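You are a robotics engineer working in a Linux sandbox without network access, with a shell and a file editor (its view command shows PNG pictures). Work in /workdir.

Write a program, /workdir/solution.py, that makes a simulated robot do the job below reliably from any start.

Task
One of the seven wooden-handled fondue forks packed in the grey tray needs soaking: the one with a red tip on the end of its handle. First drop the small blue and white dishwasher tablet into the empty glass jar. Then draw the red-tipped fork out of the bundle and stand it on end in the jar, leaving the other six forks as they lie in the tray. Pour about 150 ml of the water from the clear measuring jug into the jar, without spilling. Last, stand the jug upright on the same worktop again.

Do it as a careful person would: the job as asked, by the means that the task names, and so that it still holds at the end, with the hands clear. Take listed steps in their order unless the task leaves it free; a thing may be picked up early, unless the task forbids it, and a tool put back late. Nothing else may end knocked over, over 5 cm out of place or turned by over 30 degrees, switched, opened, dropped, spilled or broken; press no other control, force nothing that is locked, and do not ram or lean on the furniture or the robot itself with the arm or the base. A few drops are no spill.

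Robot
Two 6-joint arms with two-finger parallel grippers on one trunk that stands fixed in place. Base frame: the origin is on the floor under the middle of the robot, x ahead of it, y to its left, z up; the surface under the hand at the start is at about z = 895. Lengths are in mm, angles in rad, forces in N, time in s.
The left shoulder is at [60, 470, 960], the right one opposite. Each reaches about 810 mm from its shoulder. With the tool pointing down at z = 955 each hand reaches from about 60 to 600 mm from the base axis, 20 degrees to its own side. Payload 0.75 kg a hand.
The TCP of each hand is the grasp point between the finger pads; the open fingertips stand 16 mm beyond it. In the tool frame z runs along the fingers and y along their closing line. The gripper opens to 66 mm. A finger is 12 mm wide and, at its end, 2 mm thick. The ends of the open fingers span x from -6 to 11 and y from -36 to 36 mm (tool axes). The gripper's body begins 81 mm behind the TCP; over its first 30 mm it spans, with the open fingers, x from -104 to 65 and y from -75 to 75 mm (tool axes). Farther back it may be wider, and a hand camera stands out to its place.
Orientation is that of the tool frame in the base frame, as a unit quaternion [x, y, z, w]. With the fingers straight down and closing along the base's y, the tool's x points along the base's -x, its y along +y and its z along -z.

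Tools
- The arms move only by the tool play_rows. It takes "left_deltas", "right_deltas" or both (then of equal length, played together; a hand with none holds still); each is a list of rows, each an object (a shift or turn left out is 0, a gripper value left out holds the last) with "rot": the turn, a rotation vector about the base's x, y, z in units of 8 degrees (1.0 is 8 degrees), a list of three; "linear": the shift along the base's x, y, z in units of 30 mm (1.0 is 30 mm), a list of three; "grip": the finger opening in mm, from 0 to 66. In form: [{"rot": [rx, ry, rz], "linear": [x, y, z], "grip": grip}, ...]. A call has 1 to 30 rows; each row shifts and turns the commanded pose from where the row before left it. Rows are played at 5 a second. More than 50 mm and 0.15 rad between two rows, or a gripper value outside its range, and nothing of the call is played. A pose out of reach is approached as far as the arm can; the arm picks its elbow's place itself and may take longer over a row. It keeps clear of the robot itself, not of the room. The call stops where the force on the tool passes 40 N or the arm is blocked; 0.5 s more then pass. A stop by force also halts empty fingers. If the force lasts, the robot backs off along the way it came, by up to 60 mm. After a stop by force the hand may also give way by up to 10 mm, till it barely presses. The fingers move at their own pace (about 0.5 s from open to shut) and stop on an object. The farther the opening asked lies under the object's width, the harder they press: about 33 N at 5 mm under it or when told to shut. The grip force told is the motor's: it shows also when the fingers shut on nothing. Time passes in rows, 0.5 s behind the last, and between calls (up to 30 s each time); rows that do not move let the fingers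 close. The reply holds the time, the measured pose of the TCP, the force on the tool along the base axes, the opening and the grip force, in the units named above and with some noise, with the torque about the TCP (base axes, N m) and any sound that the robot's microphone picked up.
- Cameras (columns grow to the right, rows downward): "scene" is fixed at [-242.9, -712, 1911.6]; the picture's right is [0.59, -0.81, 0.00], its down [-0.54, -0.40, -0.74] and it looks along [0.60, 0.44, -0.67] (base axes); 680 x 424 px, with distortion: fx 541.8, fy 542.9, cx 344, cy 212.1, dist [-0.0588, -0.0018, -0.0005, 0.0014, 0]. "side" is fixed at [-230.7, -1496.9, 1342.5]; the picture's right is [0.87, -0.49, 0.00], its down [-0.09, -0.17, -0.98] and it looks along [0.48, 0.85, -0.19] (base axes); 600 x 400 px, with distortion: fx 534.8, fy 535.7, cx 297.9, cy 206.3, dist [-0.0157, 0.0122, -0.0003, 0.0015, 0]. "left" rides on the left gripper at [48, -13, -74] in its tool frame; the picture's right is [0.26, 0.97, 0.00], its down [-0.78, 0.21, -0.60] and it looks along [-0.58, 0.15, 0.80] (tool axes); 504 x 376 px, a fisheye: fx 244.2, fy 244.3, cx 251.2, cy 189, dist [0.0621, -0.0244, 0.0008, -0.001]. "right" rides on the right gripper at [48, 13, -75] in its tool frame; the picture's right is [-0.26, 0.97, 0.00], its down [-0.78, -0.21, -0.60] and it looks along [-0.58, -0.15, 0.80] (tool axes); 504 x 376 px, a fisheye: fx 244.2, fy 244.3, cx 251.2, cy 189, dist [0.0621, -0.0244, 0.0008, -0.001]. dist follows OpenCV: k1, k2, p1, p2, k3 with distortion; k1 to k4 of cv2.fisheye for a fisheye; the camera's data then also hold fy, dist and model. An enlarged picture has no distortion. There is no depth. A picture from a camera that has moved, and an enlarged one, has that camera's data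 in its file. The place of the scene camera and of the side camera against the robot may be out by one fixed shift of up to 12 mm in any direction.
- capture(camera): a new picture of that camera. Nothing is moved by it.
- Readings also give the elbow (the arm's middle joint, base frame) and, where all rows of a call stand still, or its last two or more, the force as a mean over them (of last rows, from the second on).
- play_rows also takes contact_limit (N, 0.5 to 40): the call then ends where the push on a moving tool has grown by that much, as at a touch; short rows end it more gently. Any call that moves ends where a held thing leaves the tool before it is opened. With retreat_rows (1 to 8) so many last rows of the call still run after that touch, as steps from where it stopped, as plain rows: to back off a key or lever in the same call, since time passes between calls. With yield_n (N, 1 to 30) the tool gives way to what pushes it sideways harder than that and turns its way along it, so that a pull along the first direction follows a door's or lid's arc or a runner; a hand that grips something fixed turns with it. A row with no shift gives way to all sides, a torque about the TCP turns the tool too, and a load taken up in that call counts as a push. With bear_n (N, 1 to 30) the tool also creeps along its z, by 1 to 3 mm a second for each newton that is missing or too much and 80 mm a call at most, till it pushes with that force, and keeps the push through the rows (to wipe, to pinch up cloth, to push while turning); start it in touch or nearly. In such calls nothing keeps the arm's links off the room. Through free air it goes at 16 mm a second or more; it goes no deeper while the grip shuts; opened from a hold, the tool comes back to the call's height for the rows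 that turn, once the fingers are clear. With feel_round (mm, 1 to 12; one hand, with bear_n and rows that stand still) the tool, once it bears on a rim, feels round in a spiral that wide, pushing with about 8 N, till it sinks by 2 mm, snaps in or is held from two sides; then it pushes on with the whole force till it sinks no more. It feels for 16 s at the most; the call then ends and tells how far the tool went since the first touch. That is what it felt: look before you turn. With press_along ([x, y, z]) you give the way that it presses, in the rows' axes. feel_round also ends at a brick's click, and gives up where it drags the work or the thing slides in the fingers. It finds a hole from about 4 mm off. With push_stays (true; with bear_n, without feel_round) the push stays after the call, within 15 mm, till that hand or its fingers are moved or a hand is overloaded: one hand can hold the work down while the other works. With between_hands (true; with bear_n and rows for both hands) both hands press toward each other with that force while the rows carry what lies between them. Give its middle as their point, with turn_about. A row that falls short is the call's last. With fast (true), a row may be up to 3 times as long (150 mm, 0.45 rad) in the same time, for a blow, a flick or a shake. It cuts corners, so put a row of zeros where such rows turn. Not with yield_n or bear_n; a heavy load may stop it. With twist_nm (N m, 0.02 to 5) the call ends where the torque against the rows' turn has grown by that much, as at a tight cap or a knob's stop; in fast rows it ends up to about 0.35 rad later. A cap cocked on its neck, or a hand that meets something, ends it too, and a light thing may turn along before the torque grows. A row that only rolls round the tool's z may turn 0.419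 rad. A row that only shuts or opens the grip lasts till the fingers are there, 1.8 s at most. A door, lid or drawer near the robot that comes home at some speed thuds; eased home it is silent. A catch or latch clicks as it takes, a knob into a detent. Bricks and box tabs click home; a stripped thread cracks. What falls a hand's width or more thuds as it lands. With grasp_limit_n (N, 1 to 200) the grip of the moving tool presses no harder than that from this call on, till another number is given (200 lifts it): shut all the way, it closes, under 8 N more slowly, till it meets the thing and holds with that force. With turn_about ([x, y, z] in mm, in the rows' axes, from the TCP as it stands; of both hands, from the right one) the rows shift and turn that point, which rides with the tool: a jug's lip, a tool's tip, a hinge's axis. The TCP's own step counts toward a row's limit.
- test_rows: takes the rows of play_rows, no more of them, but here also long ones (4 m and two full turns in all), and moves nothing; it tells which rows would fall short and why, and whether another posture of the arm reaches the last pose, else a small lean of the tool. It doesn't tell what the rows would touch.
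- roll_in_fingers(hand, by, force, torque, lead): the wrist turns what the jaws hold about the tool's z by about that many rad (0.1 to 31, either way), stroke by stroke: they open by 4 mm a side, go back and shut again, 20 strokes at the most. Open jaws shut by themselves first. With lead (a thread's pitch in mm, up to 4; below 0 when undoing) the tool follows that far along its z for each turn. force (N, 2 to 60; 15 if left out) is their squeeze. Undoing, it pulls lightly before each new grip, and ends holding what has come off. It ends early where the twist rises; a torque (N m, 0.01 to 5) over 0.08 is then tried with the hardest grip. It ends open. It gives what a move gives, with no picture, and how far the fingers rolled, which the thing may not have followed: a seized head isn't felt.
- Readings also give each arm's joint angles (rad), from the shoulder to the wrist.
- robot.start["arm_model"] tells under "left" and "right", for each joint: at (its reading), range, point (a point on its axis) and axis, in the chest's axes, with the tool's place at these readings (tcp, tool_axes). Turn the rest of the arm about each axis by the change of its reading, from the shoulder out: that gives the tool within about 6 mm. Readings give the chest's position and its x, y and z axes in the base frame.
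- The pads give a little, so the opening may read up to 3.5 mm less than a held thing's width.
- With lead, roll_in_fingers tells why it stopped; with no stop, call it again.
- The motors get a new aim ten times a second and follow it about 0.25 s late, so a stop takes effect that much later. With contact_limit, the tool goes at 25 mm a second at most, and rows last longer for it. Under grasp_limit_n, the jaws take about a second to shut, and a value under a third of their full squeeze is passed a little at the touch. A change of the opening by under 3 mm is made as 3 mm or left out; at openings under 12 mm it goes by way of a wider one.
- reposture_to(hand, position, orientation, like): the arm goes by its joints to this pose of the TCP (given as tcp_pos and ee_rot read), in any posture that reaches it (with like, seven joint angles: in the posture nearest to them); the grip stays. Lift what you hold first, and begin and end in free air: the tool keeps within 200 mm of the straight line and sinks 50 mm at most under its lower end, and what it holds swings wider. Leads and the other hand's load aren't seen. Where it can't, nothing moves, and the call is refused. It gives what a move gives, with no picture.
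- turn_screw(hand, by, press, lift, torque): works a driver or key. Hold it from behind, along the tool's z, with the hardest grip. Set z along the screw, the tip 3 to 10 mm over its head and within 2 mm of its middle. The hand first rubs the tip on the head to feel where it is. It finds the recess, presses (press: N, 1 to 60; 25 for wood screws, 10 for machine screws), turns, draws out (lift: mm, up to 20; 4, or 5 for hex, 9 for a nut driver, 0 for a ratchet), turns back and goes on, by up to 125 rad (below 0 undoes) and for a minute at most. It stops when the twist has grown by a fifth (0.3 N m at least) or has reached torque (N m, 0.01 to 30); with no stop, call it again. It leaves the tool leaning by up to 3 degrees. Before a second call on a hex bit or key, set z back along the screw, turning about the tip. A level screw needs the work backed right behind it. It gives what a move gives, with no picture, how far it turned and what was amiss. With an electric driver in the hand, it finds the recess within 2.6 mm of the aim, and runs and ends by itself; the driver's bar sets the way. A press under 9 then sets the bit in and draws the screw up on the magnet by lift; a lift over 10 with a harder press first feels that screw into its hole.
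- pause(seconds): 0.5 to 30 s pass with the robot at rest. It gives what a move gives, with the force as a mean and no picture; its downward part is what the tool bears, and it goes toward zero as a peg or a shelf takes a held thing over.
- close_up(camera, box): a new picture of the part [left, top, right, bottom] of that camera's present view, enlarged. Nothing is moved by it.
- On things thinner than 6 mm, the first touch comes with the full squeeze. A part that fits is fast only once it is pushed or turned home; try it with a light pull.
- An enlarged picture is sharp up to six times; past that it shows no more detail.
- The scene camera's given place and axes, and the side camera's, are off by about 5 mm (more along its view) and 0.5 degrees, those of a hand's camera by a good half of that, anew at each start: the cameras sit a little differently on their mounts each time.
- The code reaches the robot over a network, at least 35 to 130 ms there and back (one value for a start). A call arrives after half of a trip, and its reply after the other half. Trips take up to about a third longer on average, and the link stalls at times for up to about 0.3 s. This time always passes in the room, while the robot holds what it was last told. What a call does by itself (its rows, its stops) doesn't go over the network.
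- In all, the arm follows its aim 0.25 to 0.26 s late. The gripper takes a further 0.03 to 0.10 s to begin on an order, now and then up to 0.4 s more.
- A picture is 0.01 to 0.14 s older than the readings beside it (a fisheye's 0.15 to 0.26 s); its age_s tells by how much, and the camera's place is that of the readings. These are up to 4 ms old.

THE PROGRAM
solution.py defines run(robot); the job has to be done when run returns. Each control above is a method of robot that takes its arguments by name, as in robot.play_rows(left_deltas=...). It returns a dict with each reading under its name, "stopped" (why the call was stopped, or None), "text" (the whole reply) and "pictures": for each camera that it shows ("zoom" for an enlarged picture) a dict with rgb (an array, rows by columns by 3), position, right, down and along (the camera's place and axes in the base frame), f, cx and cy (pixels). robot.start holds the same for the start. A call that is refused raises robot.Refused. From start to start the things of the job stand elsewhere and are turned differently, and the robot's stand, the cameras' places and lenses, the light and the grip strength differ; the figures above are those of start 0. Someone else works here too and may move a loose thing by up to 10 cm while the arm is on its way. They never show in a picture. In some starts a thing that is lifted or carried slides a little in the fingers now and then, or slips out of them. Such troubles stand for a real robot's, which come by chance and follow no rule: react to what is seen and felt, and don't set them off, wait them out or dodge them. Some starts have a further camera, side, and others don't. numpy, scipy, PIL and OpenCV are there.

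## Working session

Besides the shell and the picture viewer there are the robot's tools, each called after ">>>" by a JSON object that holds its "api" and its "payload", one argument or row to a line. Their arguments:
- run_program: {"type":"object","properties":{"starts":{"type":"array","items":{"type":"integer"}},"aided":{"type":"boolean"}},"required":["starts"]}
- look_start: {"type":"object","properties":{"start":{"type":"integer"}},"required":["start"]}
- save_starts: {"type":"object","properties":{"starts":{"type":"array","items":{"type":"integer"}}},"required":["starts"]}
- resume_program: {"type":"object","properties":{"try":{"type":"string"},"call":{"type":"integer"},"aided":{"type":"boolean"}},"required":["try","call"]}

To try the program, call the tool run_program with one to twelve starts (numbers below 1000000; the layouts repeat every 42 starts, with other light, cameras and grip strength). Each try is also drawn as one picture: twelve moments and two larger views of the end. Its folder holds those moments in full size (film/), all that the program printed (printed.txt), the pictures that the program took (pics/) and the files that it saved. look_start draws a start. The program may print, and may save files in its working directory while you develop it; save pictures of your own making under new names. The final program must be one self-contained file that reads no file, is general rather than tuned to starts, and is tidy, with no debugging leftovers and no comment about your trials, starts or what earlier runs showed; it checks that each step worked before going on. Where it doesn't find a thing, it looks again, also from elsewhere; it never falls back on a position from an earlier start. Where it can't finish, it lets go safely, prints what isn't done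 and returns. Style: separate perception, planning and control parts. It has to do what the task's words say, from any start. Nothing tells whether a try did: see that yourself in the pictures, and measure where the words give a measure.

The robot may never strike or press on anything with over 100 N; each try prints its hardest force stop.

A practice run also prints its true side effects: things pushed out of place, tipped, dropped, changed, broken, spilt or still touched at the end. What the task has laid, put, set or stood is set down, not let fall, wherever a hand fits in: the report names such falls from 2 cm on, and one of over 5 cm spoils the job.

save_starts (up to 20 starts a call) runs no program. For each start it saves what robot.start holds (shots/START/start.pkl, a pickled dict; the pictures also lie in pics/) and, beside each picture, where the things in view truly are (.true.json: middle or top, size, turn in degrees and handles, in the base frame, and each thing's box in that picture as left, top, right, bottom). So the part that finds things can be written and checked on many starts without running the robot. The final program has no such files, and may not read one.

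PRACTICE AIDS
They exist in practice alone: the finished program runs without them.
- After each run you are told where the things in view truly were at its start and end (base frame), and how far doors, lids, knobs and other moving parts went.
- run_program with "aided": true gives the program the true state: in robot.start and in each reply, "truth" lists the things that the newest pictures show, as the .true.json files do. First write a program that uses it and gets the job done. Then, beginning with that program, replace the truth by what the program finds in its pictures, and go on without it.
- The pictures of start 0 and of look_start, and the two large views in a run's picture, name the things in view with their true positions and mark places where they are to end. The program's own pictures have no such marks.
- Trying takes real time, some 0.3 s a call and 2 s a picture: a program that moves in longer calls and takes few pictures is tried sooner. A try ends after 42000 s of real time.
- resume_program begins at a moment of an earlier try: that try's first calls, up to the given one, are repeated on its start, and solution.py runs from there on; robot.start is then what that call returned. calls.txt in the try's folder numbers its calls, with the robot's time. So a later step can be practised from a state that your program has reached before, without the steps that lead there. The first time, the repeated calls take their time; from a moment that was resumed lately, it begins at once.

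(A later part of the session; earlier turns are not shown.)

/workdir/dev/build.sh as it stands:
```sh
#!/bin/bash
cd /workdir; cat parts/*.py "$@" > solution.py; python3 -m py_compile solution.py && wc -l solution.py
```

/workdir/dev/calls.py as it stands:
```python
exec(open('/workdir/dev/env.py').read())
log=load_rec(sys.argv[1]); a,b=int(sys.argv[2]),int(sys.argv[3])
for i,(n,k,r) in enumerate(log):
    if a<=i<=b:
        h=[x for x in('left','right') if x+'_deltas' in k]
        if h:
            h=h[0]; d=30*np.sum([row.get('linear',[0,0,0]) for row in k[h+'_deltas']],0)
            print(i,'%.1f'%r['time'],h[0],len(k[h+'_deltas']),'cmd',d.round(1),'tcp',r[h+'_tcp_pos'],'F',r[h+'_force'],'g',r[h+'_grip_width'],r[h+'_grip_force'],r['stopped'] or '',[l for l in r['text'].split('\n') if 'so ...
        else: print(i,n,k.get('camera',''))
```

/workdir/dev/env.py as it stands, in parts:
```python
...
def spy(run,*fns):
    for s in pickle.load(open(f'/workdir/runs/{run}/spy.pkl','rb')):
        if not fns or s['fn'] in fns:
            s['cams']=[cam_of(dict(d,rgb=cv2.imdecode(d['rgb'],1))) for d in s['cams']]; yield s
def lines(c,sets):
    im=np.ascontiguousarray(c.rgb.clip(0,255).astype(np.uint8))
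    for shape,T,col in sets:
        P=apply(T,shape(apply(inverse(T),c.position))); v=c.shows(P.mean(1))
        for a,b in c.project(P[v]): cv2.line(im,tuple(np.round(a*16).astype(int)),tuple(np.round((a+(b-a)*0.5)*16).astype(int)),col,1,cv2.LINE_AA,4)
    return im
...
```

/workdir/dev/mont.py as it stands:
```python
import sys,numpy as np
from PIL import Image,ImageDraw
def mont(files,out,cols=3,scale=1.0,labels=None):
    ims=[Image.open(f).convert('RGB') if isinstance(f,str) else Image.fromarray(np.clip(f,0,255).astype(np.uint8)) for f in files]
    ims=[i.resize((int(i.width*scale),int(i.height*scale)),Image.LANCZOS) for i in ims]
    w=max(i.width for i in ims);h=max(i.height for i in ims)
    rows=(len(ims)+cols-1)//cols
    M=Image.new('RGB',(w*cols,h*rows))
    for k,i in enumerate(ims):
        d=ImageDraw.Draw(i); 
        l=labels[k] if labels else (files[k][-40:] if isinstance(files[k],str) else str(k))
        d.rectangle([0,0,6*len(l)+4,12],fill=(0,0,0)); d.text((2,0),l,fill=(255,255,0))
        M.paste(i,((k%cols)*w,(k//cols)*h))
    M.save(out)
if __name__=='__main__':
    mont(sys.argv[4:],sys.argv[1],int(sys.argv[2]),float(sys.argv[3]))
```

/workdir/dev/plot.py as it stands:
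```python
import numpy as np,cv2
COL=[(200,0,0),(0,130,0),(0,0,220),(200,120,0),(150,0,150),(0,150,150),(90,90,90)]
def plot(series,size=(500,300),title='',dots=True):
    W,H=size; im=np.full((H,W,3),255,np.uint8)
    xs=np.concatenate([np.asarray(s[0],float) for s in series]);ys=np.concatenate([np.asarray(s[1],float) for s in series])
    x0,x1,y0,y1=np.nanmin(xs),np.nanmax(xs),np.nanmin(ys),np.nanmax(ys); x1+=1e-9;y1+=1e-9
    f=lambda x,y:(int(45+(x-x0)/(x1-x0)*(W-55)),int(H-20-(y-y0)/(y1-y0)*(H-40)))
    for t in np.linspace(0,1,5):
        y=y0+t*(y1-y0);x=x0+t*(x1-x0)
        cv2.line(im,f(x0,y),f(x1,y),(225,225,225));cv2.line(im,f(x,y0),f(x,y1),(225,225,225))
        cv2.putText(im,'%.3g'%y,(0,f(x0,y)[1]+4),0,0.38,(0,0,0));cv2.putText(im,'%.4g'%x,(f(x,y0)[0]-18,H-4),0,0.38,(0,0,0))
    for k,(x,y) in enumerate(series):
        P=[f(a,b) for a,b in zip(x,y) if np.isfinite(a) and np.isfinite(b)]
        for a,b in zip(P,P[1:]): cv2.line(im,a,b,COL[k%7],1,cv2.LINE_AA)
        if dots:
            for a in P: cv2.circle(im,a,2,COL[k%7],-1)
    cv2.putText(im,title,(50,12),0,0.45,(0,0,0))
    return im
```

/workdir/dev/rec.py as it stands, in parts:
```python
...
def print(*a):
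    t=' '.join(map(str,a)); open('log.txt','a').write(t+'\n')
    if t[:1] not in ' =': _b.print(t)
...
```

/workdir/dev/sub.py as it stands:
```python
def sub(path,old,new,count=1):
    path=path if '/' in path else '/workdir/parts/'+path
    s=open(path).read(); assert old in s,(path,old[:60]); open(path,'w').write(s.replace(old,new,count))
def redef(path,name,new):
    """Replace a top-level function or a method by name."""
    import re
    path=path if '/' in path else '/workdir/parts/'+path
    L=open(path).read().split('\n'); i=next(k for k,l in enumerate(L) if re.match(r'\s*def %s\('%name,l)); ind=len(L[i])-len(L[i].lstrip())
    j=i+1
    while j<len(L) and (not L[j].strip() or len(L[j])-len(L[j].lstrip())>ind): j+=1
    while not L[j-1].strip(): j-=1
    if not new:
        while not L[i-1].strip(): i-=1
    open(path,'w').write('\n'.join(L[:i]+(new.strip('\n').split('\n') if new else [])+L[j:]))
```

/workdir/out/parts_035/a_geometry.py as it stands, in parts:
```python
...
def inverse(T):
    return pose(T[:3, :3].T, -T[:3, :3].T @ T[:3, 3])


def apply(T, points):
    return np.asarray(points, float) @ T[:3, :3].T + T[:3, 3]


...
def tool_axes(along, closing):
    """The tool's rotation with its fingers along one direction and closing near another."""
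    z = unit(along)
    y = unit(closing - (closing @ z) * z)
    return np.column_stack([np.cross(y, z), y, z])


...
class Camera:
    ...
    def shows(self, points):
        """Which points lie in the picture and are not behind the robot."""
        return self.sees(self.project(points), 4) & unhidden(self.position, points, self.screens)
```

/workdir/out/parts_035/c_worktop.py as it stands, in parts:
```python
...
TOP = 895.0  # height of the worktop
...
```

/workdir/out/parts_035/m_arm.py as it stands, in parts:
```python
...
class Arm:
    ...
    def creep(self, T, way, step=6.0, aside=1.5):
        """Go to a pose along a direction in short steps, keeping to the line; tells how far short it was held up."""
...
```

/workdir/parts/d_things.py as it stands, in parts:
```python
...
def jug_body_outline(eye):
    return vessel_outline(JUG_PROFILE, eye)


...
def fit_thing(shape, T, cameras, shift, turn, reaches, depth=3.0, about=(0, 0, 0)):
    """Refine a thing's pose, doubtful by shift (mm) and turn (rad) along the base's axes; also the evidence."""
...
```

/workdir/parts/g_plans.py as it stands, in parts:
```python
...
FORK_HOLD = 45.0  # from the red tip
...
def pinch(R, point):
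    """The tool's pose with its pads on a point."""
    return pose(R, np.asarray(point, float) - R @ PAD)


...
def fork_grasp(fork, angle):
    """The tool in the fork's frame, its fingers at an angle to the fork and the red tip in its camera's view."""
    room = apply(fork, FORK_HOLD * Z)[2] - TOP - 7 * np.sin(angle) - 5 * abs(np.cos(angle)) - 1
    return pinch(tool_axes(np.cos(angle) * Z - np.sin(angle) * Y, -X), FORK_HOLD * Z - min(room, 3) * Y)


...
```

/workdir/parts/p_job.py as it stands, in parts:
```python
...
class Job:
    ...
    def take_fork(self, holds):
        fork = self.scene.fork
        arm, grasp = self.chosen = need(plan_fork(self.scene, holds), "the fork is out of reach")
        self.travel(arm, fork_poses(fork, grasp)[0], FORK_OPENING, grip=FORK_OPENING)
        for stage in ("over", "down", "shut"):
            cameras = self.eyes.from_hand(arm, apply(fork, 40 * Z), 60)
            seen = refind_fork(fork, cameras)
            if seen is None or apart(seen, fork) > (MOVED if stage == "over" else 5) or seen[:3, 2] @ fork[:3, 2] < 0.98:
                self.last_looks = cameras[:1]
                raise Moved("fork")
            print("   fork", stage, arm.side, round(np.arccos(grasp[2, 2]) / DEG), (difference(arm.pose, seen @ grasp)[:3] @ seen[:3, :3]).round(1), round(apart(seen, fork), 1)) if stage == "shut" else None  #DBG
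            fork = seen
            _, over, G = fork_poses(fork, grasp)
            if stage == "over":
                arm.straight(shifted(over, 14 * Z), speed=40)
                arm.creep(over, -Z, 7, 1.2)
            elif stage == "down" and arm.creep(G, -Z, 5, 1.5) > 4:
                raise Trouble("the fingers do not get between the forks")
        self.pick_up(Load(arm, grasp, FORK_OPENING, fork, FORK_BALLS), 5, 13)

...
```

View /workdir/out/m.png

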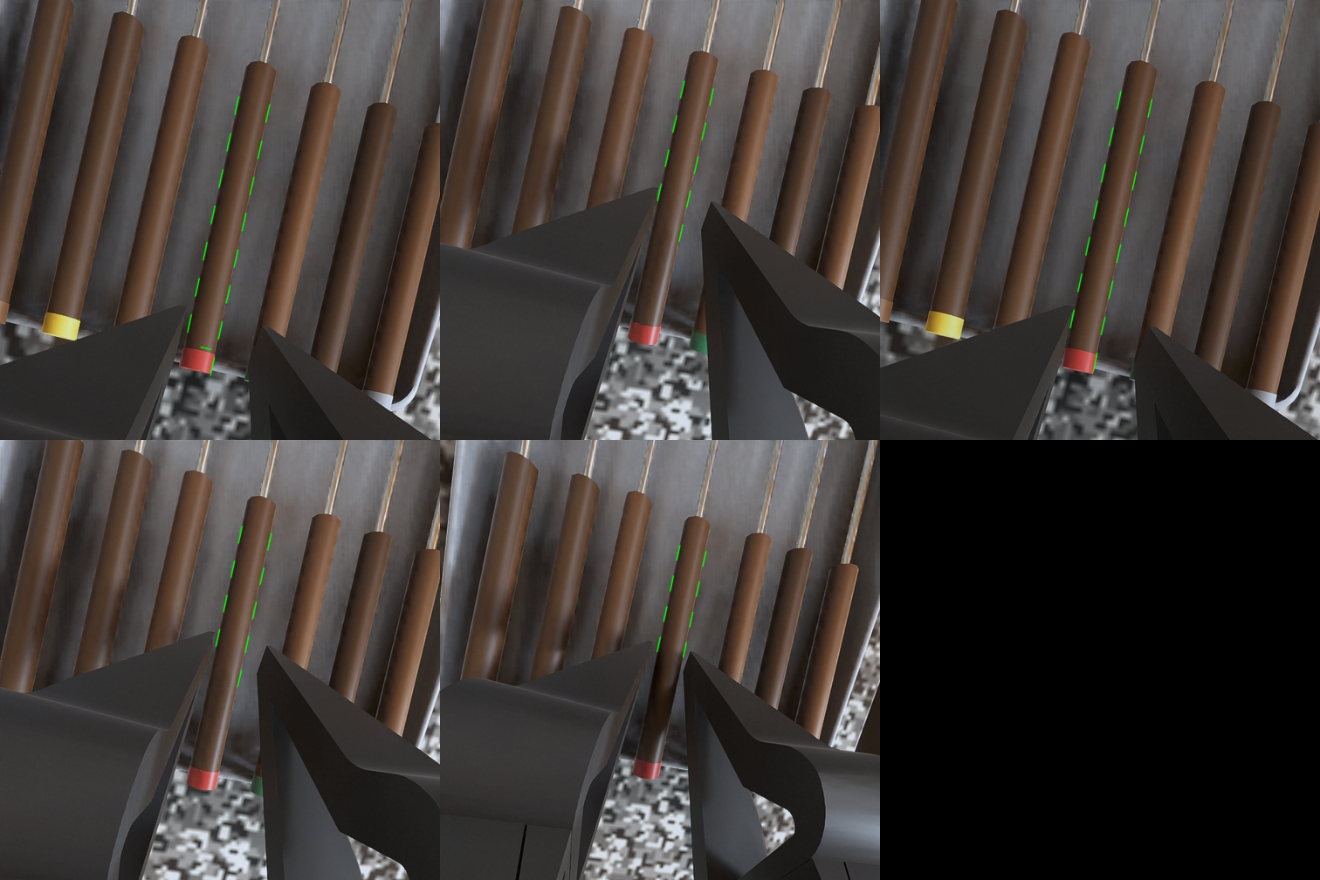

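```bash
cd /workdir && export OMP_NUM_THREADS=1 && python3 - <<'EOF'
exec(open('/workdir/dev/sub.py').read())
sub('g_plans.py','''    room = apply(fork, FORK_HOLD * Z)[2] - TOP - 7 * np.sin(angle) - 5 * abs(np.cos(angle)) - 1
    return pinch(tool_axes(np.cos(angle) * Z - np.sin(angle) * Y, -X), FORK_HOLD * Z - min(room, 3) * Y)''','''    depth = min(apply(fork, FORK_HOLD * Z)[2] - TOP - 1, 10) - 7 * np.sin(angle) - 5 * abs(np.cos(angle))
    return pinch(tool_axes(np.cos(angle) * Z - np.sin(angle) * Y, -X), FORK_HOLD * Z - depth * Y)''')
sub('p_job.py','arm.creep(G, -Z, 5, 1.5) > 4:','arm.creep(G, -Z, 5, 1.5) > 4.5:')
EOF
grep -vE "levels|wood|tablet shares|standing votes" runs/035_start1063/log.txt | cut -c1-200; python3 dev/calls.py 035_start1063 333 375 | cut -c1-200
```

```text
      tablet likeness [0.88, 0.08, 0.53, 0.41] [306.  78.   7.]
      tablet likeness [0.15, 0.02, 0.14, 0.13] [342.  36.  34.]
      tablet likeness [0.17, 0.28, 0.31, 0.18] [ 580. -415.   55.]
   found [[307.0, 83.0], [320.0, 40.0], [488.0, 76.0], [567.0, -164.0]] -21 in jar False False water 226
== drop_tablet [25]
      tablet again [0.97] [-0.   0.1  0.   0.   0.   0.2]
      tablet again [0.95] [-0.2 -0.5  0.   0.   0.  -0.2]
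      opening [25.1, 25.1, 25.1]
      refind 1.12 [-1.0, 4.4]
      refind 1.04 [0.3, -2.5]
         others [(1.0, [0.0, 1.1]), (0.97, [126.0, 118.5])]
      tablet likeness [0.13, 0.04, 0.16, 0.14] [342.  36.  34.]
      tablet likeness [0.15, 0.28, 0.3, 0.22] [ 593. -420.   55.]
      tablet likeness [-0.0, 0.14, 0.21, 0.16] [ 657. -424.   55.]
   found [None, [320.0, 40.0], [488.0, 76.0], [567.0, -164.0]] -21 in jar True False water 221
== stand_fork [100]
   fork shut left 75 [-0.2 -0.6  1.8] 2.2
      opening [8.7, 8.7, 8.7]
   held [[-2.9, 2.8, -2.9], [-2.1, -5.4, -3.0]]
      refind 1.2 [-0.9, 1.2]
   down [0.5 1.1 3.8] prongs [-3.1 25.2 13. ]
   found [None, [726.0, -174.0], [488.0, 76.0], [567.0, -164.0]] -20 in jar True True water 220
== fill_jar [196]
   restage right [-87.   8.  76.] [ 507. -134.] 0
      refind 1.13 [0.2, -0.3]
      refind 0.96 [1.6, -2.8]
         others [(1.02, [0.5, -1.1]), (0.51, [66.9, -73.9])]
      opening [9.9, 9.1, 9.1]
      held 0.9 51 [-2  4 -2 -1  2  2] tilt 7.8
   put down [ 507. -134.] 0.6
   found [None, [726.0, -173.0], [488.0, 76.0], [506.0, -133.0]] 2 in jar True True water 221
== fill_jar [267]
   pour left [-86.  -8.  78.] 0
      refind 1.25 [7.4, -6.7]
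      refind 1.14 [8.7, -6.1]
      opening [8.0, 8.0, 8.0]
      held 1.1 1 [-1  2 -2  1  1  1] tilt 7.2
Going on slowly: the left arm was stopped in row 4 (left hand): the force on the tool passed its limit at 40 N (the readings are from after the stop); the commanded pose is now the measured one
      refind 1.05 [-0.6, 1.2]
         others [(1.05, [-0.6, 1.2]), (0.9, [125.3, 120.6])]
      held 1.27 1 [-6  3  5 -1  1  1] tilt 1.2
      held 1.33 1 [-1 -1  0  0  1  0] tilt 30.2
      held 1.22 1 [ 1 -2 -1 -1  0 -1] tilt 50.4
      refind 1.05 [-0.0, -0.2]
      held 1.18 1 [ 2 -1  1  0 -1  0] tilt 57.9
   water 221 ready 58.6 end 80.7 [329]
   read tilt 80.7 lip [-6.9 -0.7 19.1]
      held 1.29 1 [0 2 0 1 0 1] tilt 2.4
   put down [ 477. -134.] 9.2
   found [None, [727.0, -174.0], [489.0, 76.0], [484.0, -137.0]] -3 in jar True True water 74
Done: the tablet and the fork are in the jar, with about 147 ml of water.
333 pause 
334 capture right
335 close_up right
336 close_up scene
337 pause 
338 capture right
339 close_up right
340 571.8 r 20 cmd [ -82.8 -442.4   49. ] tcp [401.1, -556.3, 1137.3] F [14.1, -5.4, 6.4] g 66.1 0.2  
341 576.4 r 20 cmd [-234.8 -145.9   30.2] tcp [161.6, -702.7, 1171.1] F [2.3, -5.6, -0.6] g 66.1 0.1  
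342 581.8 l 24 cmd [ 114.2 -223.2   -9.2] tcp [390.1, -147.8, 1038.7] F [-15.4, 23.4, -5.4] g 7.2 33.4  
343 584.0 l 8 cmd [  6.8  11.8 -51.9] tcp [395.0, -137.5, 993.6] F [3.7, -5.4, 4.1] g 7.2 33.0  
344 584.9 l 2 cmd [-0.2 -5.5  5.6] tcp [396.7, -139.8, 994.5] F [-13.4, 20.0, -0.8] g 7.2 33.1  
345 585.8 l 2 cmd [ -2.3   1.3 -12.9] tcp [394.6, -140.8, 989.0] F [4.2, -3.7, 4.6] g 7.2 33.4  
346 586.8 l 2 cmd [ 5.4  0.5 -1.3] tcp [398.5, -139.5, 979.9] F [-14.9, 18.8, -0.4] g 7.2 33.3  
347 587.7 l 2 cmd [ -6.5  -0.2 -12.9] tcp [394.7, -140.9, 975.3] F [2.9, -2.0, 4.2] g 7.2 32.7  
348 588.7 l 2 cmd [ 1.5  1.2 -6.7] tcp [395.0, -141.8, 974.3] F [4.8, -4.2, 5.9] g 6.8 32.9  
349 589.6 l 2 cmd [ 2.4  3.6 -5.9] tcp [393.9, -141.5, 973.2] F [3.4, -8.3, 7.2] g 6.8 33.0  
350 590.6 l 2 cmd [ 3.1  1.9 -3.8] tcp [393.6, -141.5, 973.0] F [2.1, -6.7, 8.5] g 6.8 32.7  
351 591.5 l 2 cmd [-6.6 -7.2 34.3] tcp [395.2, -142.6, 978.1] F [-11.7, 14.9, -2.9] g 6.8 33.0  
352 592.6 l 2 cmd [0 0 0] tcp [394.7, -143.4, 979.7] F [-1.7, 3.0, -0.1] g 30.0 0.0  
353 593.6 l 2 cmd [0 0 0] tcp [394.8, -143.4, 979.9] F [-0.9, 2.8, -0.3] g 30.0 0.1  
354 594.5 l 2 cmd [ -0.1   0.8 -16.9] tcp [395.3, -144.1, 979.6] F [-0.1, -0.6, 5.2] g 30.0 0.1  
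355 595.5 l 2 cmd [-0.7  1.3 -4.9] tcp [394.1, -141.9, 970.9] F [4.3, -4.4, 4.4] g 30.0 0.1  
356 596.4 l 2 cmd [ 0.7 -2.8  7.9] tcp [394.5, -142.5, 975.1] F [-13.9, 19.3, -0.3] g 30.0 0.0  
357 598.6 l 8 cmd [-4.5 32.6 20.5] tcp [389.0, -114.1, 974.1] F [14.3, -18.2, -5.2] g 30.0 0.1  
358 600.5 l 7 cmd [-6.9 31.1 15.6] tcp [382.7, -82.3, 993.9] F [12.3, -17.2, -3.9] g 30.0 0.0  
359 605.0 l 19 cmd [ 25.6 442.4 167.1] tcp [414.3, 360.8, 1179.8] F [12.1, -3.4, 6.5] g 30.0 0.0  
360 609.3 l 19 cmd [-236.6  338.9   -8.4] tcp [170.6, 700.6, 1178.3] F [-2.3, -9.1, -14.4] g 30.0 0.1  
361 610.9 l 2 cmd [0 0 0] tcp [170.4, 700.7, 1178.4] F [0.4, -1.4, -2.4] g 65.7 0.3  
362 close_up scene
363 close_up scene
364 close_up scene
365 close_up scene
366 615.1 r 17 cmd [161.3 374.6 -13.7] tcp [320.8, -327.0, 1165.5] F [1.1, -0.1, 7.3] g 66.1 0.1  
367 pause 
368 capture right
369 618.7 r 8 cmd [77.1  1.1  8.3] tcp [395.9, -324.8, 1173.6] F [0.1, 1.5, 7.0] g 66.1 0.0  
370 pause 
371 capture right
372 623.0 r 12 cmd [-74.  256.1  -6.6] tcp [324.3, -68.9, 1159.9] F [-8.1, -18.4, -14.0] g 66.1 0.1  
373 pause 
374 capture right
375 627.5 r 13 cmd [ 65.5 -64.6 -19.9] tcp [389.1, -132.7, 1141.3] F [-7.9, -5.5, -3.8] g 66.1 0.1  
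```

```bash
cd /workdir && dev/build.sh dev/rec.py && rm -rf out/parts_039 && cp -r parts out/parts_039
```

```text
2415 solution.py
```

>>> {"api": "run_program", "payload": {
  "starts": [1064,1066,1067,1069,1070,1152]
}}

```text
start 1064: the program ran to its end; ended at 678 s after 386 calls; force stops 0; side effects: none; picture: runs/039_start1064/film.png
truly, at the start (base frame, mm): dishwasher tablet middle [297.0, 175.0, 902.0], turned 167.0 degrees; empty jar middle [485.0, 12.0, 957.0], turned -14.0 degrees; fondue fork middle [320.0, -156.0, 916.0], turned -90.0 degrees; empty jar top [485.0, 12.0, 901.0], turned -14.0 degrees; measuring jug middle [521.0, -151.0, 965.0], turned -92.0 degrees; right worktop top [430.0, -300.0, 895.0], turned -90.0 degrees; fondue fork middle [299.0, -156.0, 916.0], turned -90.0 degrees; fondue fork middle [341.0, -156.0, 916.0], turned -90.0 degrees; thermometer button middle [316.0, -632.0, 917.0], slid to -0.0 (shut 0.0, open 5.0); probe thermometer middle [352.0, -731.0, 904.0], turned -160.0 degrees; kettle switch middle [553.0, -488.0, 933.0], turned to 0.0 degrees (shut 0.0, open 14.0); kettle lid middle [651.0, -435.0, 1110.0], turned to -0.0 degrees (shut 0.0, open 82.0); tap spout middle [605.0, 640.0, 1033.0], turned to 0.0 degrees (shut -25.0, open 55.0); kettle middle [650.0, -463.0, 1009.0], turned -90.0 degrees; top utensil drawer middle [445.0, -555.0, 796.0], slid to 0.0 (shut 0.0, open 410.0); fork tray middle [320.0, -159.0, 910.0], turned 0.0 degrees
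truly, at the end (base frame, mm): dishwasher tablet middle [479.0, 9.0, 908.0], turned -73.0 degrees; empty jar middle [482.0, 15.0, 957.0], turned -13.0 degrees; fondue fork middle [500.0, 0.0, 1012.0], turned 132.0 degrees; empty jar top [482.0, 15.0, 901.0], turned -13.0 degrees; measuring jug middle [329.0, 47.0, 965.0], turned -52.0 degrees; right worktop top [430.0, -300.0, 895.0], turned -90.0 degrees; fondue fork middle [299.0, -156.0, 916.0], turned -90.0 degrees; fondue fork middle [341.0, -156.0, 916.0], turned -90.0 degrees; thermometer button middle [316.0, -632.0, 917.0], slid to -0.0 (shut 0.0, open 5.0); probe thermometer middle [352.0, -731.0, 904.0], turned -160.0 degrees; cooker front left knob middle [230.0, -920.0, 857.0], turned to 180.0 degrees (shut 180.0, open 0.0)
truly, parts that move: thermometer button slides from 0 (shut) to 5 (open) mm: -0 at the start, -0 to -0 on the way, -0 at the end; kettle switch turns from 0 (shut) to 14 (open) degrees: 0 at the start, 0 to 0 on the way, 0 at the end; kettle lid turns from 0 (shut) to 82 (open) degrees: -0 at the start, -0 to -0 on the way, -0 at the end; tap spout turns from -25 (shut) to 55 (open) degrees: 0 at the start, 0 to 0 on the way, 0 at the end; top utensil drawer slides from 0 (shut) to 410 (open) mm: 0 at the start, 0 to 0 on the way, 0 at the end; cooker front left knob turns from 180 (shut) to 0 (open) degrees: 180 at the start, 180 to 180 on the way, 180 at the end; kitchen tap lever turns from 0 (shut) to 32 (open) degrees: -0 at the start, -0 to -0 on the way, -0 at the end; top cutlery drawer slides from 0 (shut) to 410 (open) mm: 0 at the start, 0 to 0 on the way, 0 at the end
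Done: the tablet and the fork are in the jar, with about 145 ml of water.

start 1066: the program ran to its end; ended at 548 s after 300 calls; force stops 0; side effects: none; picture: runs/039_start1066/film.png
truly, at the start (base frame, mm): dishwasher tablet middle [314.0, -16.0, 902.0], turned 97.0 degrees; empty jar middle [373.0, 139.0, 957.0], turned -23.0 degrees; fondue fork middle [366.0, -177.0, 916.0], turned -90.0 degrees; empty jar top [373.0, 139.0, 901.0], turned -23.0 degrees; measuring jug middle [584.0, -212.0, 965.0], turned 32.0 degrees; right worktop top [430.0, -350.0, 895.0], turned -90.0 degrees; fondue fork middle [345.0, -177.0, 916.0], turned -90.0 degrees; fondue fork middle [387.0, -177.0, 916.0], turned -90.0 degrees; thermometer button middle [316.0, -682.0, 917.0], slid to -0.0 (shut 0.0, open 5.0); kettle switch middle [553.0, -538.0, 933.0], turned to 0.0 degrees (shut 0.0, open 14.0); tap spout middle [605.0, 590.0, 1033.0], turned to 0.0 degrees (shut -25.0, open 55.0); kettle lid middle [651.0, -485.0, 1110.0], turned to -0.0 degrees (shut 0.0, open 82.0); probe thermometer middle [352.0, -781.0, 904.0], turned -160.0 degrees; fork tray middle [366.0, -180.0, 910.0], turned 0.0 degrees; kettle middle [650.0, -513.0, 1009.0], turned -90.0 degrees; top utensil drawer middle [445.0, -605.0, 796.0], slid to 0.0 (shut 0.0, open 410.0)
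truly, at the end (base frame, mm): empty jar middle [373.0, 139.0, 957.0], turned -23.0 degrees; fondue fork middle [355.0, 155.0, 1011.0], turned -48.0 degrees; empty jar top [373.0, 139.0, 901.0], turned -23.0 degrees; measuring jug middle [527.0, -210.0, 965.0], turned 28.0 degrees; right worktop top [430.0, -350.0, 895.0], turned -90.0 degrees; fondue fork middle [345.0, -177.0, 916.0], turned -90.0 degrees; fondue fork middle [387.0, -177.0, 916.0], turned -90.0 degrees; thermometer button middle [316.0, -682.0, 917.0], slid to -0.0 (shut 0.0, open 5.0); probe thermometer middle [352.0, -781.0, 904.0], turned -160.0 degrees; cooker front left knob middle [230.0, -970.0, 857.0], turned to 180.0 degrees (shut 180.0, open 0.0)
truly, parts that move: thermometer button slides from 0 (shut) to 5 (open) mm: -0 at the start, -0 to -0 on the way, -0 at the end; kettle switch turns from 0 (shut) to 14 (open) degrees: 0 at the start, 0 to 0 on the way, 0 at the end; tap spout turns from -25 (shut) to 55 (open) degrees: 0 at the start, 0 to 0 on the way, 0 at the end; kettle lid turns from 0 (shut) to 82 (open) degrees: -0 at the start, -0 to -0 on the way, -0 at the end; top utensil drawer slides from 0 (shut) to 410 (open) mm: 0 at the start, 0 to 0 on the way, 0 at the end; cooker front left knob turns from 180 (shut) to 0 (open) degrees: 180 at the start, 180 to 180 on the way, 180 at the end; kitchen tap lever turns from 0 (shut) to 32 (open) degrees: -0 at the start, -0 to -0 on the way, -0 at the end; top cutlery drawer slides from 0 (shut) to 410 (open) mm: 0 at the start, 0 to 0 on the way, 0 at the end
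Done: the tablet and the fork are in the jar, with about 139 ml of water.

start 1067: the program ran to its end; ended at 535 s after 303 calls; force stops 0; side effects: none; picture: runs/039_start1067/film.png
truly, at the start (base frame, mm): dishwasher tablet middle [274.0, -147.0, 902.0], turned -82.0 degrees; empty jar middle [479.0, -27.0, 957.0], turned -93.0 degrees; fondue fork middle [320.0, -300.0, 916.0], turned -90.0 degrees; empty jar top [479.0, -27.0, 901.0], turned -93.0 degrees; measuring jug middle [565.0, -235.0, 965.0], turned 63.0 degrees; right worktop top [430.0, -300.0, 895.0], turned -90.0 degrees; fondue fork middle [299.0, -300.0, 916.0], turned -90.0 degrees; fondue fork middle [341.0, -300.0, 916.0], turned -90.0 degrees; fondue fork middle [278.0, -300.0, 916.0], turned -90.0 degrees; fondue fork middle [257.0, -300.0, 916.0], turned -90.0 degrees; fondue fork middle [362.0, -300.0, 916.0], turned -90.0 degrees; fondue fork middle [383.0, -300.0, 916.0], turned -90.0 degrees; fork tray middle [320.0, -303.0, 910.0], turned 0.0 degrees; tap spout middle [605.0, 640.0, 1033.0], turned to 0.0 degrees (shut -25.0, open 55.0); kitchen tap lever middle [714.0, 601.0, 1085.0], turned to -0.0 degrees (shut 0.0, open 32.0)
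truly, at the end (base frame, mm): dishwasher tablet middle [489.0, -30.0, 914.0], turned -96.0 degrees; empty jar middle [480.0, -30.0, 957.0], turned -93.0 degrees; fondue fork middle [482.0, -4.0, 1008.0], turned -93.0 degrees; empty jar top [480.0, -30.0, 901.0], turned -93.0 degrees; measuring jug middle [566.0, -235.0, 965.0], turned 63.0 degrees; right worktop top [430.0, -300.0, 895.0], turned -90.0 degrees; fondue fork middle [299.0, -300.0, 916.0], turned -90.0 degrees; fondue fork middle [341.0, -300.0, 916.0], turned -90.0 degrees; thermometer button middle [316.0, -632.0, 917.0], slid to -0.0 (shut 0.0, open 5.0); probe thermometer middle [352.0, -731.0, 904.0], turned -160.0 degrees; cooker front left knob middle [230.0, -920.0, 857.0], turned to 180.0 degrees (shut 180.0, open 0.0)
truly, parts that move: tap spout turns from -25 (shut) to 55 (open) degrees: 0 at the start, 0 to 0 on the way, 0 at the end; kitchen tap lever turns from 0 (shut) to 32 (open) degrees: -0 at the start, -0 to -0 on the way, -0 at the end; thermometer button slides from 0 (shut) to 5 (open) mm: -0 at the start, -0 to -0 on the way, -0 at the end; cooker front left knob turns from 180 (shut) to 0 (open) degrees: 180 at the start, 180 to 180 on the way, 180 at the end; kettle lid turns from 0 (shut) to 82 (open) degrees: -0 at the start, -0 to -0 on the way, -0 at the end; kettle switch turns from 0 (shut) to 14 (open) degrees: 0 at the start, 0 to 0 on the way, 0 at the end; top cutlery drawer slides from 0 (shut) to 410 (open) mm: 0 at the start, 0 to 0 on the way, 0 at the end; compost bucket handle turns from 0 (shut) to 170 (open) degrees: -0 at the start, -0 to -0 on the way, -0 at the end
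Done: the tablet and the fork are in the jar, with about 142 ml of water.

start 1069: the program ran to its end; ended at 1048 s after 544 calls; force stops 0; side effects: none; picture: runs/039_start1069/film.png
truly, at the start (base frame, mm): dishwasher tablet middle [290.0, 180.0, 902.0], turned 158.0 degrees; empty jar middle [390.0, 229.0, 957.0], turned -90.0 degrees; fondue fork middle [320.0, 22.0, 916.0], turned -90.0 degrees; empty jar top [390.0, 229.0, 901.0], turned -90.0 degrees; measuring jug middle [510.0, -17.0, 965.0], turned -162.0 degrees; right worktop top [430.0, -300.0, 895.0], turned -90.0 degrees; fondue fork middle [299.0, 22.0, 916.0], turned -90.0 degrees; fondue fork middle [341.0, 22.0, 916.0], turned -90.0 degrees; thermometer button middle [316.0, -632.0, 917.0], slid to -0.0 (shut 0.0, open 5.0); probe thermometer middle [352.0, -731.0, 904.0], turned -160.0 degrees; kettle switch middle [553.0, -488.0, 933.0], turned to 0.0 degrees (shut 0.0, open 14.0); fondue fork middle [257.0, 22.0, 916.0], turned -90.0 degrees; fondue fork middle [278.0, 22.0, 916.0], turned -90.0 degrees; kettle lid middle [651.0, -435.0, 1110.0], turned to -0.0 degrees (shut 0.0, open 82.0); fondue fork middle [362.0, 22.0, 916.0], turned -90.0 degrees; fondue fork middle [383.0, 22.0, 916.0], turned -90.0 degrees
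truly, at the end (base frame, mm): dishwasher tablet middle [380.0, 237.0, 908.0], turned -119.0 degrees; empty jar middle [390.0, 229.0, 957.0], turned -90.0 degrees; fondue fork middle [369.0, 217.0, 1008.0], turned 30.0 degrees; empty jar top [390.0, 229.0, 901.0], turned -90.0 degrees; measuring jug middle [504.0, -10.0, 965.0], turned -138.0 degrees; right worktop top [430.0, -300.0, 895.0], turned -90.0 degrees; fondue fork middle [299.0, 22.0, 916.0], turned -90.0 degrees; fondue fork middle [341.0, 22.0, 916.0], turned -90.0 degrees; thermometer button middle [316.0, -632.0, 917.0], slid to -0.0 (shut 0.0, open 5.0); probe thermometer middle [352.0, -731.0, 904.0], turned -160.0 degrees; cooker front left knob middle [230.0, -920.0, 857.0], turned to 180.0 degrees (shut 180.0, open 0.0)
truly, parts that move: thermometer button slides from 0 (shut) to 5 (open) mm: -0 at the start, -0 to -0 on the way, -0 at the end; kettle switch turns from 0 (shut) to 14 (open) degrees: 0 at the start, 0 to 0 on the way, 0 at the end; kettle lid turns from 0 (shut) to 82 (open) degrees: -0 at the start, -0 to -0 on the way, -0 at the end; cooker front left knob turns from 180 (shut) to 0 (open) degrees: 180 at the start, 180 to 180 on the way, 180 at the end; top utensil drawer slides from 0 (shut) to 410 (open) mm: 0 at the start, 0 to 0 on the way, 0 at the end; top cutlery drawer slides from 0 (shut) to 410 (open) mm: 0 at the start, 0 to 0 on the way, 0 at the end; compost bucket handle turns from 0 (shut) to 170 (open) degrees: -0 at the start, -0 to -0 on the way, -0 at the end; tap spout turns from -25 (shut) to 55 (open) degrees: 0 at the start, 0 to 0 on the way, 0 at the end
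While pouring the water: the jug has been moved.
While pouring the water: the jug has been moved.
While pouring the water: the jug has been moved.
While pouring the water: the jug has been moved.
While pouring the water: the jug has been moved.
Given up: pouring the water did not succeed. Not done: pouring the water.

start 1070: the program ran to its end; ended at 653 s after 384 calls; force stops 0; side effects: none; picture: runs/039_start1070/film.png
truly, at the start (base frame, mm): dishwasher tablet middle [305.0, -38.0, 902.0], turned 104.0 degrees; empty jar middle [468.0, -109.0, 957.0], turned -122.0 degrees; fondue fork middle [320.0, -312.0, 916.0], turned -90.0 degrees; empty jar top [468.0, -109.0, 901.0], turned -122.0 degrees; measuring jug middle [542.0, -280.0, 965.0], turned -166.0 degrees; right worktop top [430.0, -350.0, 895.0], turned -90.0 degrees; fondue fork middle [299.0, -312.0, 916.0], turned -90.0 degrees; fondue fork middle [341.0, -312.0, 916.0], turned -90.0 degrees; fondue fork middle [257.0, -312.0, 916.0], turned -90.0 degrees; fondue fork middle [278.0, -312.0, 916.0], turned -90.0 degrees; fondue fork middle [362.0, -312.0, 916.0], turned -90.0 degrees; fondue fork middle [383.0, -312.0, 916.0], turned -90.0 degrees; fork tray middle [320.0, -315.0, 910.0], turned 0.0 degrees; tap spout middle [605.0, 590.0, 1033.0], turned to 0.0 degrees (shut -25.0, open 55.0); kitchen tap lever middle [714.0, 551.0, 1085.0], turned to -0.0 degrees (shut 0.0, open 32.0)
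truly, at the end (base frame, mm): dishwasher tablet middle [485.0, -110.0, 908.0], turned -45.0 degrees; empty jar middle [468.0, -109.0, 957.0], turned -122.0 degrees; fondue fork middle [493.0, -109.0, 1008.0], turned 179.0 degrees; empty jar top [468.0, -109.0, 901.0], turned -122.0 degrees; measuring jug middle [510.0, -264.0, 965.0], turned -68.0 degrees; right worktop top [430.0, -350.0, 895.0], turned -90.0 degrees; fondue fork middle [298.0, -311.0, 916.0], turned -90.0 degrees; fondue fork middle [342.0, -311.0, 916.0], turned -90.0 degrees; thermometer button middle [316.0, -682.0, 917.0], slid to -0.0 (shut 0.0, open 5.0); probe thermometer middle [352.0, -781.0, 904.0], turned -160.0 degrees; cooker front left knob middle [230.0, -970.0, 857.0], turned to 180.0 degrees (shut 180.0, open 0.0)
truly, parts that move: tap spout turns from -25 (shut) to 55 (open) degrees: 0 at the start, 0 to 0 on the way, 0 at the end; kitchen tap lever turns from 0 (shut) to 32 (open) degrees: -0 at the start, -0 to -0 on the way, -0 at the end; thermometer button slides from 0 (shut) to 5 (open) mm: -0 at the start, -0 to -0 on the way, -0 at the end; cooker front left knob turns from 180 (shut) to 0 (open) degrees: 180 at the start, 180 to 180 on the way, 180 at the end; kettle lid turns from 0 (shut) to 82 (open) degrees: -0 at the start, -0 to -0 on the way, -0 at the end; kettle switch turns from 0 (shut) to 14 (open) degrees: 0 at the start, 0 to 0 on the way, 0 at the end; top cutlery drawer slides from 0 (shut) to 410 (open) mm: 0 at the start, 0 to 0 on the way, 0 at the end; compost bucket handle turns from 0 (shut) to 170 (open) degrees: -0 at the start, -0 to -0 on the way, -0 at the end
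Done: the tablet and the fork are in the jar, with about 144 ml of water.

start 1152: the program ran to its end; ended at 758 s after 420 calls; force stops 0; side effects: none; picture: runs/039_start1152/film.png
truly, at the start (base frame, mm): dishwasher tablet middle [294.0, 137.0, 902.0], turned -94.0 degrees; empty jar middle [509.0, 155.0, 957.0], turned 59.0 degrees; fondue fork middle [406.0, -127.0, 916.0], turned -90.0 degrees; empty jar top [509.0, 155.0, 901.0], turned 59.0 degrees; measuring jug middle [639.0, -154.0, 965.0], turned -4.0 degrees; right worktop top [480.0, -300.0, 895.0], turned -90.0 degrees; fondue fork middle [385.0, -127.0, 916.0], turned -90.0 degrees; fondue fork middle [427.0, -127.0, 916.0], turned -90.0 degrees; thermometer button middle [366.0, -632.0, 917.0], slid to -0.0 (shut 0.0, open 5.0); probe thermometer middle [402.0, -731.0, 904.0], turned -160.0 degrees; kettle switch middle [603.0, -488.0, 933.0], turned to 0.0 degrees (shut 0.0, open 14.0); kettle lid middle [701.0, -435.0, 1110.0], turned to -0.0 degrees (shut 0.0, open 82.0); tap spout middle [655.0, 640.0, 1033.0], turned to 0.0 degrees (shut -25.0, open 55.0); top utensil drawer middle [495.0, -555.0, 796.0], slid to 0.0 (shut 0.0, open 410.0); kettle middle [700.0, -463.0, 1009.0], turned -90.0 degrees; fork tray middle [406.0, -130.0, 910.0], turned 0.0 degrees
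truly, at the end (base frame, mm): dishwasher tablet middle [533.0, 160.0, 919.0], turned 92.0 degrees; empty jar middle [509.0, 155.0, 957.0], turned 59.0 degrees; fondue fork middle [534.0, 155.0, 1008.0], turned -180.0 degrees; empty jar top [509.0, 155.0, 901.0], turned 59.0 degrees; measuring jug middle [531.0, 1.0, 965.0], turned 69.0 degrees; right worktop top [480.0, -300.0, 895.0], turned -90.0 degrees; fondue fork middle [382.0, -126.0, 916.0], turned -90.0 degrees; fondue fork middle [428.0, -128.0, 916.0], turned -90.0 degrees; thermometer button middle [366.0, -632.0, 917.0], slid to -0.0 (shut 0.0, open 5.0); probe thermometer middle [402.0, -731.0, 904.0], turned -160.0 degrees; cooker front left knob middle [280.0, -920.0, 857.0], turned to 180.0 degrees (shut 180.0, open 0.0)
truly, parts that move: thermometer button slides from 0 (shut) to 5 (open) mm: -0 at the start, -0 to -0 on the way, -0 at the end; kettle switch turns from 0 (shut) to 14 (open) degrees: 0 at the start, 0 to 0 on the way, 0 at the end; kettle lid turns from 0 (shut) to 82 (open) degrees: -0 at the start, -0 to -0 on the way, -0 at the end; tap spout turns from -25 (shut) to 55 (open) degrees: 0 at the start, 0 to 0 on the way, 0 at the end; top utensil drawer slides from 0 (shut) to 410 (open) mm: 0 at the start, 0 to 0 on the way, 0 at the end; cooker front left knob turns from 180 (shut) to 0 (open) degrees: 180 at the start, 180 to 180 on the way, 180 at the end; top cutlery drawer slides from 0 (shut) to 410 (open) mm: 0 at the start, 0 to 0 on the way, 0 at the end; compost bucket handle turns from 0 (shut) to 170 (open) degrees: -0 at the start, -0 to -0 on the way, -0 at the end
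Done: the tablet and the fork are in the jar, with about 172 ml of water.
```

```bash
cd /workdir; grep -vE "levels|wood|tablet|standing votes" runs/039_start1069/log.txt | sed -n '/fill_jar/,$p' | cut -c1-200; for r in 1064 1066 1067 1070 1152; do echo $r; grep -E "   water|read tilt|bands|aim|Done|put down|restage|   pour" runs/039_start$r/log.txt; grep levels runs/039_start$r/log.txt | sed -n '1p;$p'; done
```

```text
== fill_jar [211]
   restage right [ -6.  46. 128.] [491. -24.] -140
      refind 1.3 [-0.0, 0.7]
      refind 1.31 [0.0, 0.7]
      opening [6.0, 4.2, 4.2]
      held 0.89 51 [-15 -13   3  -8   1 -11] tilt 2.9
   put down [491. -24.] 0.8
   found [None, [484.0, 152.0], [393.0, 231.0], [489.0, -25.0]] -138 in jar True True water 210
== fill_jar [282]
   pour left [-86.   7.  76.] 255
      refind 1.23 [-0.4, 0.4]
      refind 1.02 [-0.7, 0.5]
         others [(1.26, [88.4, -37.3]), (0.88, [4.4, -1.6])]
While pouring the water: the jug has been moved.
   at [297]
   found [None, [483.0, 152.0], [393.0, 231.0], [489.0, -25.0]] -138 in jar True True water 210
== fill_jar [334]
   pour left [-86.   7.  76.] 255
      refind 1.19 [-0.8, 0.6]
      refind 1.02 [-0.8, 0.5]
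         others [(1.27, [87.7, -36.9]), (0.88, [4.2, -1.5])]
While pouring the water: the jug has been moved.
   at [349]
   found [None, [484.0, 152.0], [393.0, 231.0], [489.0, -25.0]] -138 in jar True True water 210
== fill_jar [386]
   pour left [-86.   7.  76.] 255
      refind 1.18 [-0.9, 0.6]
      refind 1.02 [-1.0, 0.6]
         others [(1.32, [87.9, -37.2]), (0.89, [3.9, -1.4])]
While pouring the water: the jug has been moved.
   at [402]
   found [None, [483.0, 152.0], [393.0, 231.0], [489.0, -25.0]] -138 in jar True True water 210
== fill_jar [439]
   pour left [-86.   7.  76.] 255
      refind 1.17 [-0.5, 0.5]
      refind 1.01 [-1.0, 0.5]
         others [(1.28, [88.9, -35.0]), (0.91, [4.0, -1.5])]
While pouring the water: the jug has been moved.
   at [454]
   found [None, [483.0, 152.0], [393.0, 231.0], [489.0, -26.0]] -138 in jar True True water 210
== fill_jar [491]
   pour left [-86.   7.  76.] 255
      refind 1.17 [-0.6, 0.5]
      refind 1.05 [-0.6, 0.5]
         others [(1.29, [87.1, -33.6]), (0.87, [4.3, -1.6])]
While pouring the water: the jug has been moved.
   at [506]
   found [None, [482.0, 152.0], [393.0, 231.0], [489.0, -26.0]] -138 in jar True True water 210
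Given up: pouring the water did not succeed. Not done: pouring the water.
1064
   restage right [-39. -25. 128.] [342.  32.] -60
   put down [342.  32.] 0.0
   pour left [-87.  -8.  79.] 0
   water 218 ready 58.6 end 80.9 [322]
   read tilt 79.8 of 79.6 lip [-9.4 -1.2 15.3]
      bands [[0.035, 31.75]]
   aim 140.0 in the jar 146
   put down [342.  32.] 1.4
Done: the tablet and the fork are in the jar, with about 145 ml of water.
      levels [47.5, 47.4, 49.1, 47.6, 47.1, 47.5]
      levels [18.9]
1066
   pour right [-87.  -8.  78.] 135
   water 230 ready 57.7 end 79.7 [242]
   read tilt 78.4 of 78.5 lip [ 7.  -6.6 21.3]
      bands [[0.034, 32.25]]
   aim 140.0 in the jar 149
   put down [ 546. -202.] 0.4
Done: the tablet and the fork are in the jar, with about 139 ml of water.
      levels [50.8, 50.7, 49.4, 51.1, 49.9, 49.5]
      levels [22.7, 22.7, 21.3, 22.6, 22.8, 21.8]
1067
   pour right [-87.  -8.  76.] 120
   water 234 ready 57.4 end 79.3 [245]
   read tilt 77.6 of 78.2 lip [ 4.3 -5.  22.9]
      bands [[0.027, 32.5], [0.018, 32.25]]
   aim 140.0 in the jar 150
   put down [ 576. -217.] 0.2
Done: the tablet and the fork are in the jar, with about 142 ml of water.
      levels [51.4, 51.2, 50.2, 51.2, 48.9, 50.2]
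      levels [23.1, 23.4, 21.4, 23.3, 21.5, 22.5]
1070
   restage right [ 15. -44. 126.] [ 491. -373.] -120
   put down [ 491. -373.] 0.1
   pour right [-87.   8.  76.] 315
   water 224 ready 58.2 end 80.3 [322]
   read tilt 79.0 of 79.1 lip [-8.1  5.9 14.5]
      bands [[0.033, 31.0]]
   aim 140.0 in the jar 143
   put down [ 521. -283.] 0.1
Done: the tablet and the fork are in the jar, with about 144 ml of water.
      levels [48.6, 48.5, 48.4, 48.4]
      levels [20.0, 20.6]
1152
   restage right [-86.   8.  78.] [545.  22.] 20
   put down [545.  22.] 3.6
   pour left [-86.  -7.  76.] 45
   water 227 ready 57.9 end 80.0 [347]
   read tilt 78.3 of 78.8 lip [-6.9 -5.8 20.9]
      bands [[0.035, 29.5]]
   aim 140.0 in the jar 135
   read tilt 80.0 of 80.1 lip [-3.2 -7.  16.3]
      bands [[0.035, 33.5]]
   aim 150.0 in the jar 155
   put down [547.  21.] 8.7
Done: the tablet and the fork are in the jar, with about 172 ml of water.
      levels [50.0, 48.4, 48.8, 49.4, 48.9, 49.1, 49.3]
      levels [16.6, 15.3, 16.6, 15.5, 14.6, 15.7, 15.1]
```

```bash
cd /workdir && export OMP_NUM_THREADS=1 && python3 - <<'EOF'
exec(open('/workdir/dev/env.py').read())
import PIL.Image
s=[s for s in spy('039_start1069','refind_vessel') if s['i']<298][-1]
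last=s['args'][1]
ims=[cv2.resize(lines(c,[(jug_body_outline,last,(0,255,0)),(jug_body_outline,s['res'],(255,0,0))]),(round(480*c.size[0]/c.size[1]),480)) for c in s['cams']]
for c in s['cams']: print([round(fit_thing(jug_body_outline,T,[c],(1,1,0),0,(2,))[1],2) for T in (last,s['res'])],[c.shows(apply(T,jug_body_outline(apply(inverse(T),c.position))).mean(1)).mean().round(2) for T in (last,s['res'])])
PIL.Image.fromarray(np.hstack(ims)).save('out/m.png')
EOF
```

```text
[0.0, 1.3] [np.float64(0.17), np.float64(0.43)]
[0.5, 1.33] [np.float64(0.57), np.float64(0.43)]
[1.58, 0.55] [np.float64(1.0), np.float64(1.0)]
```

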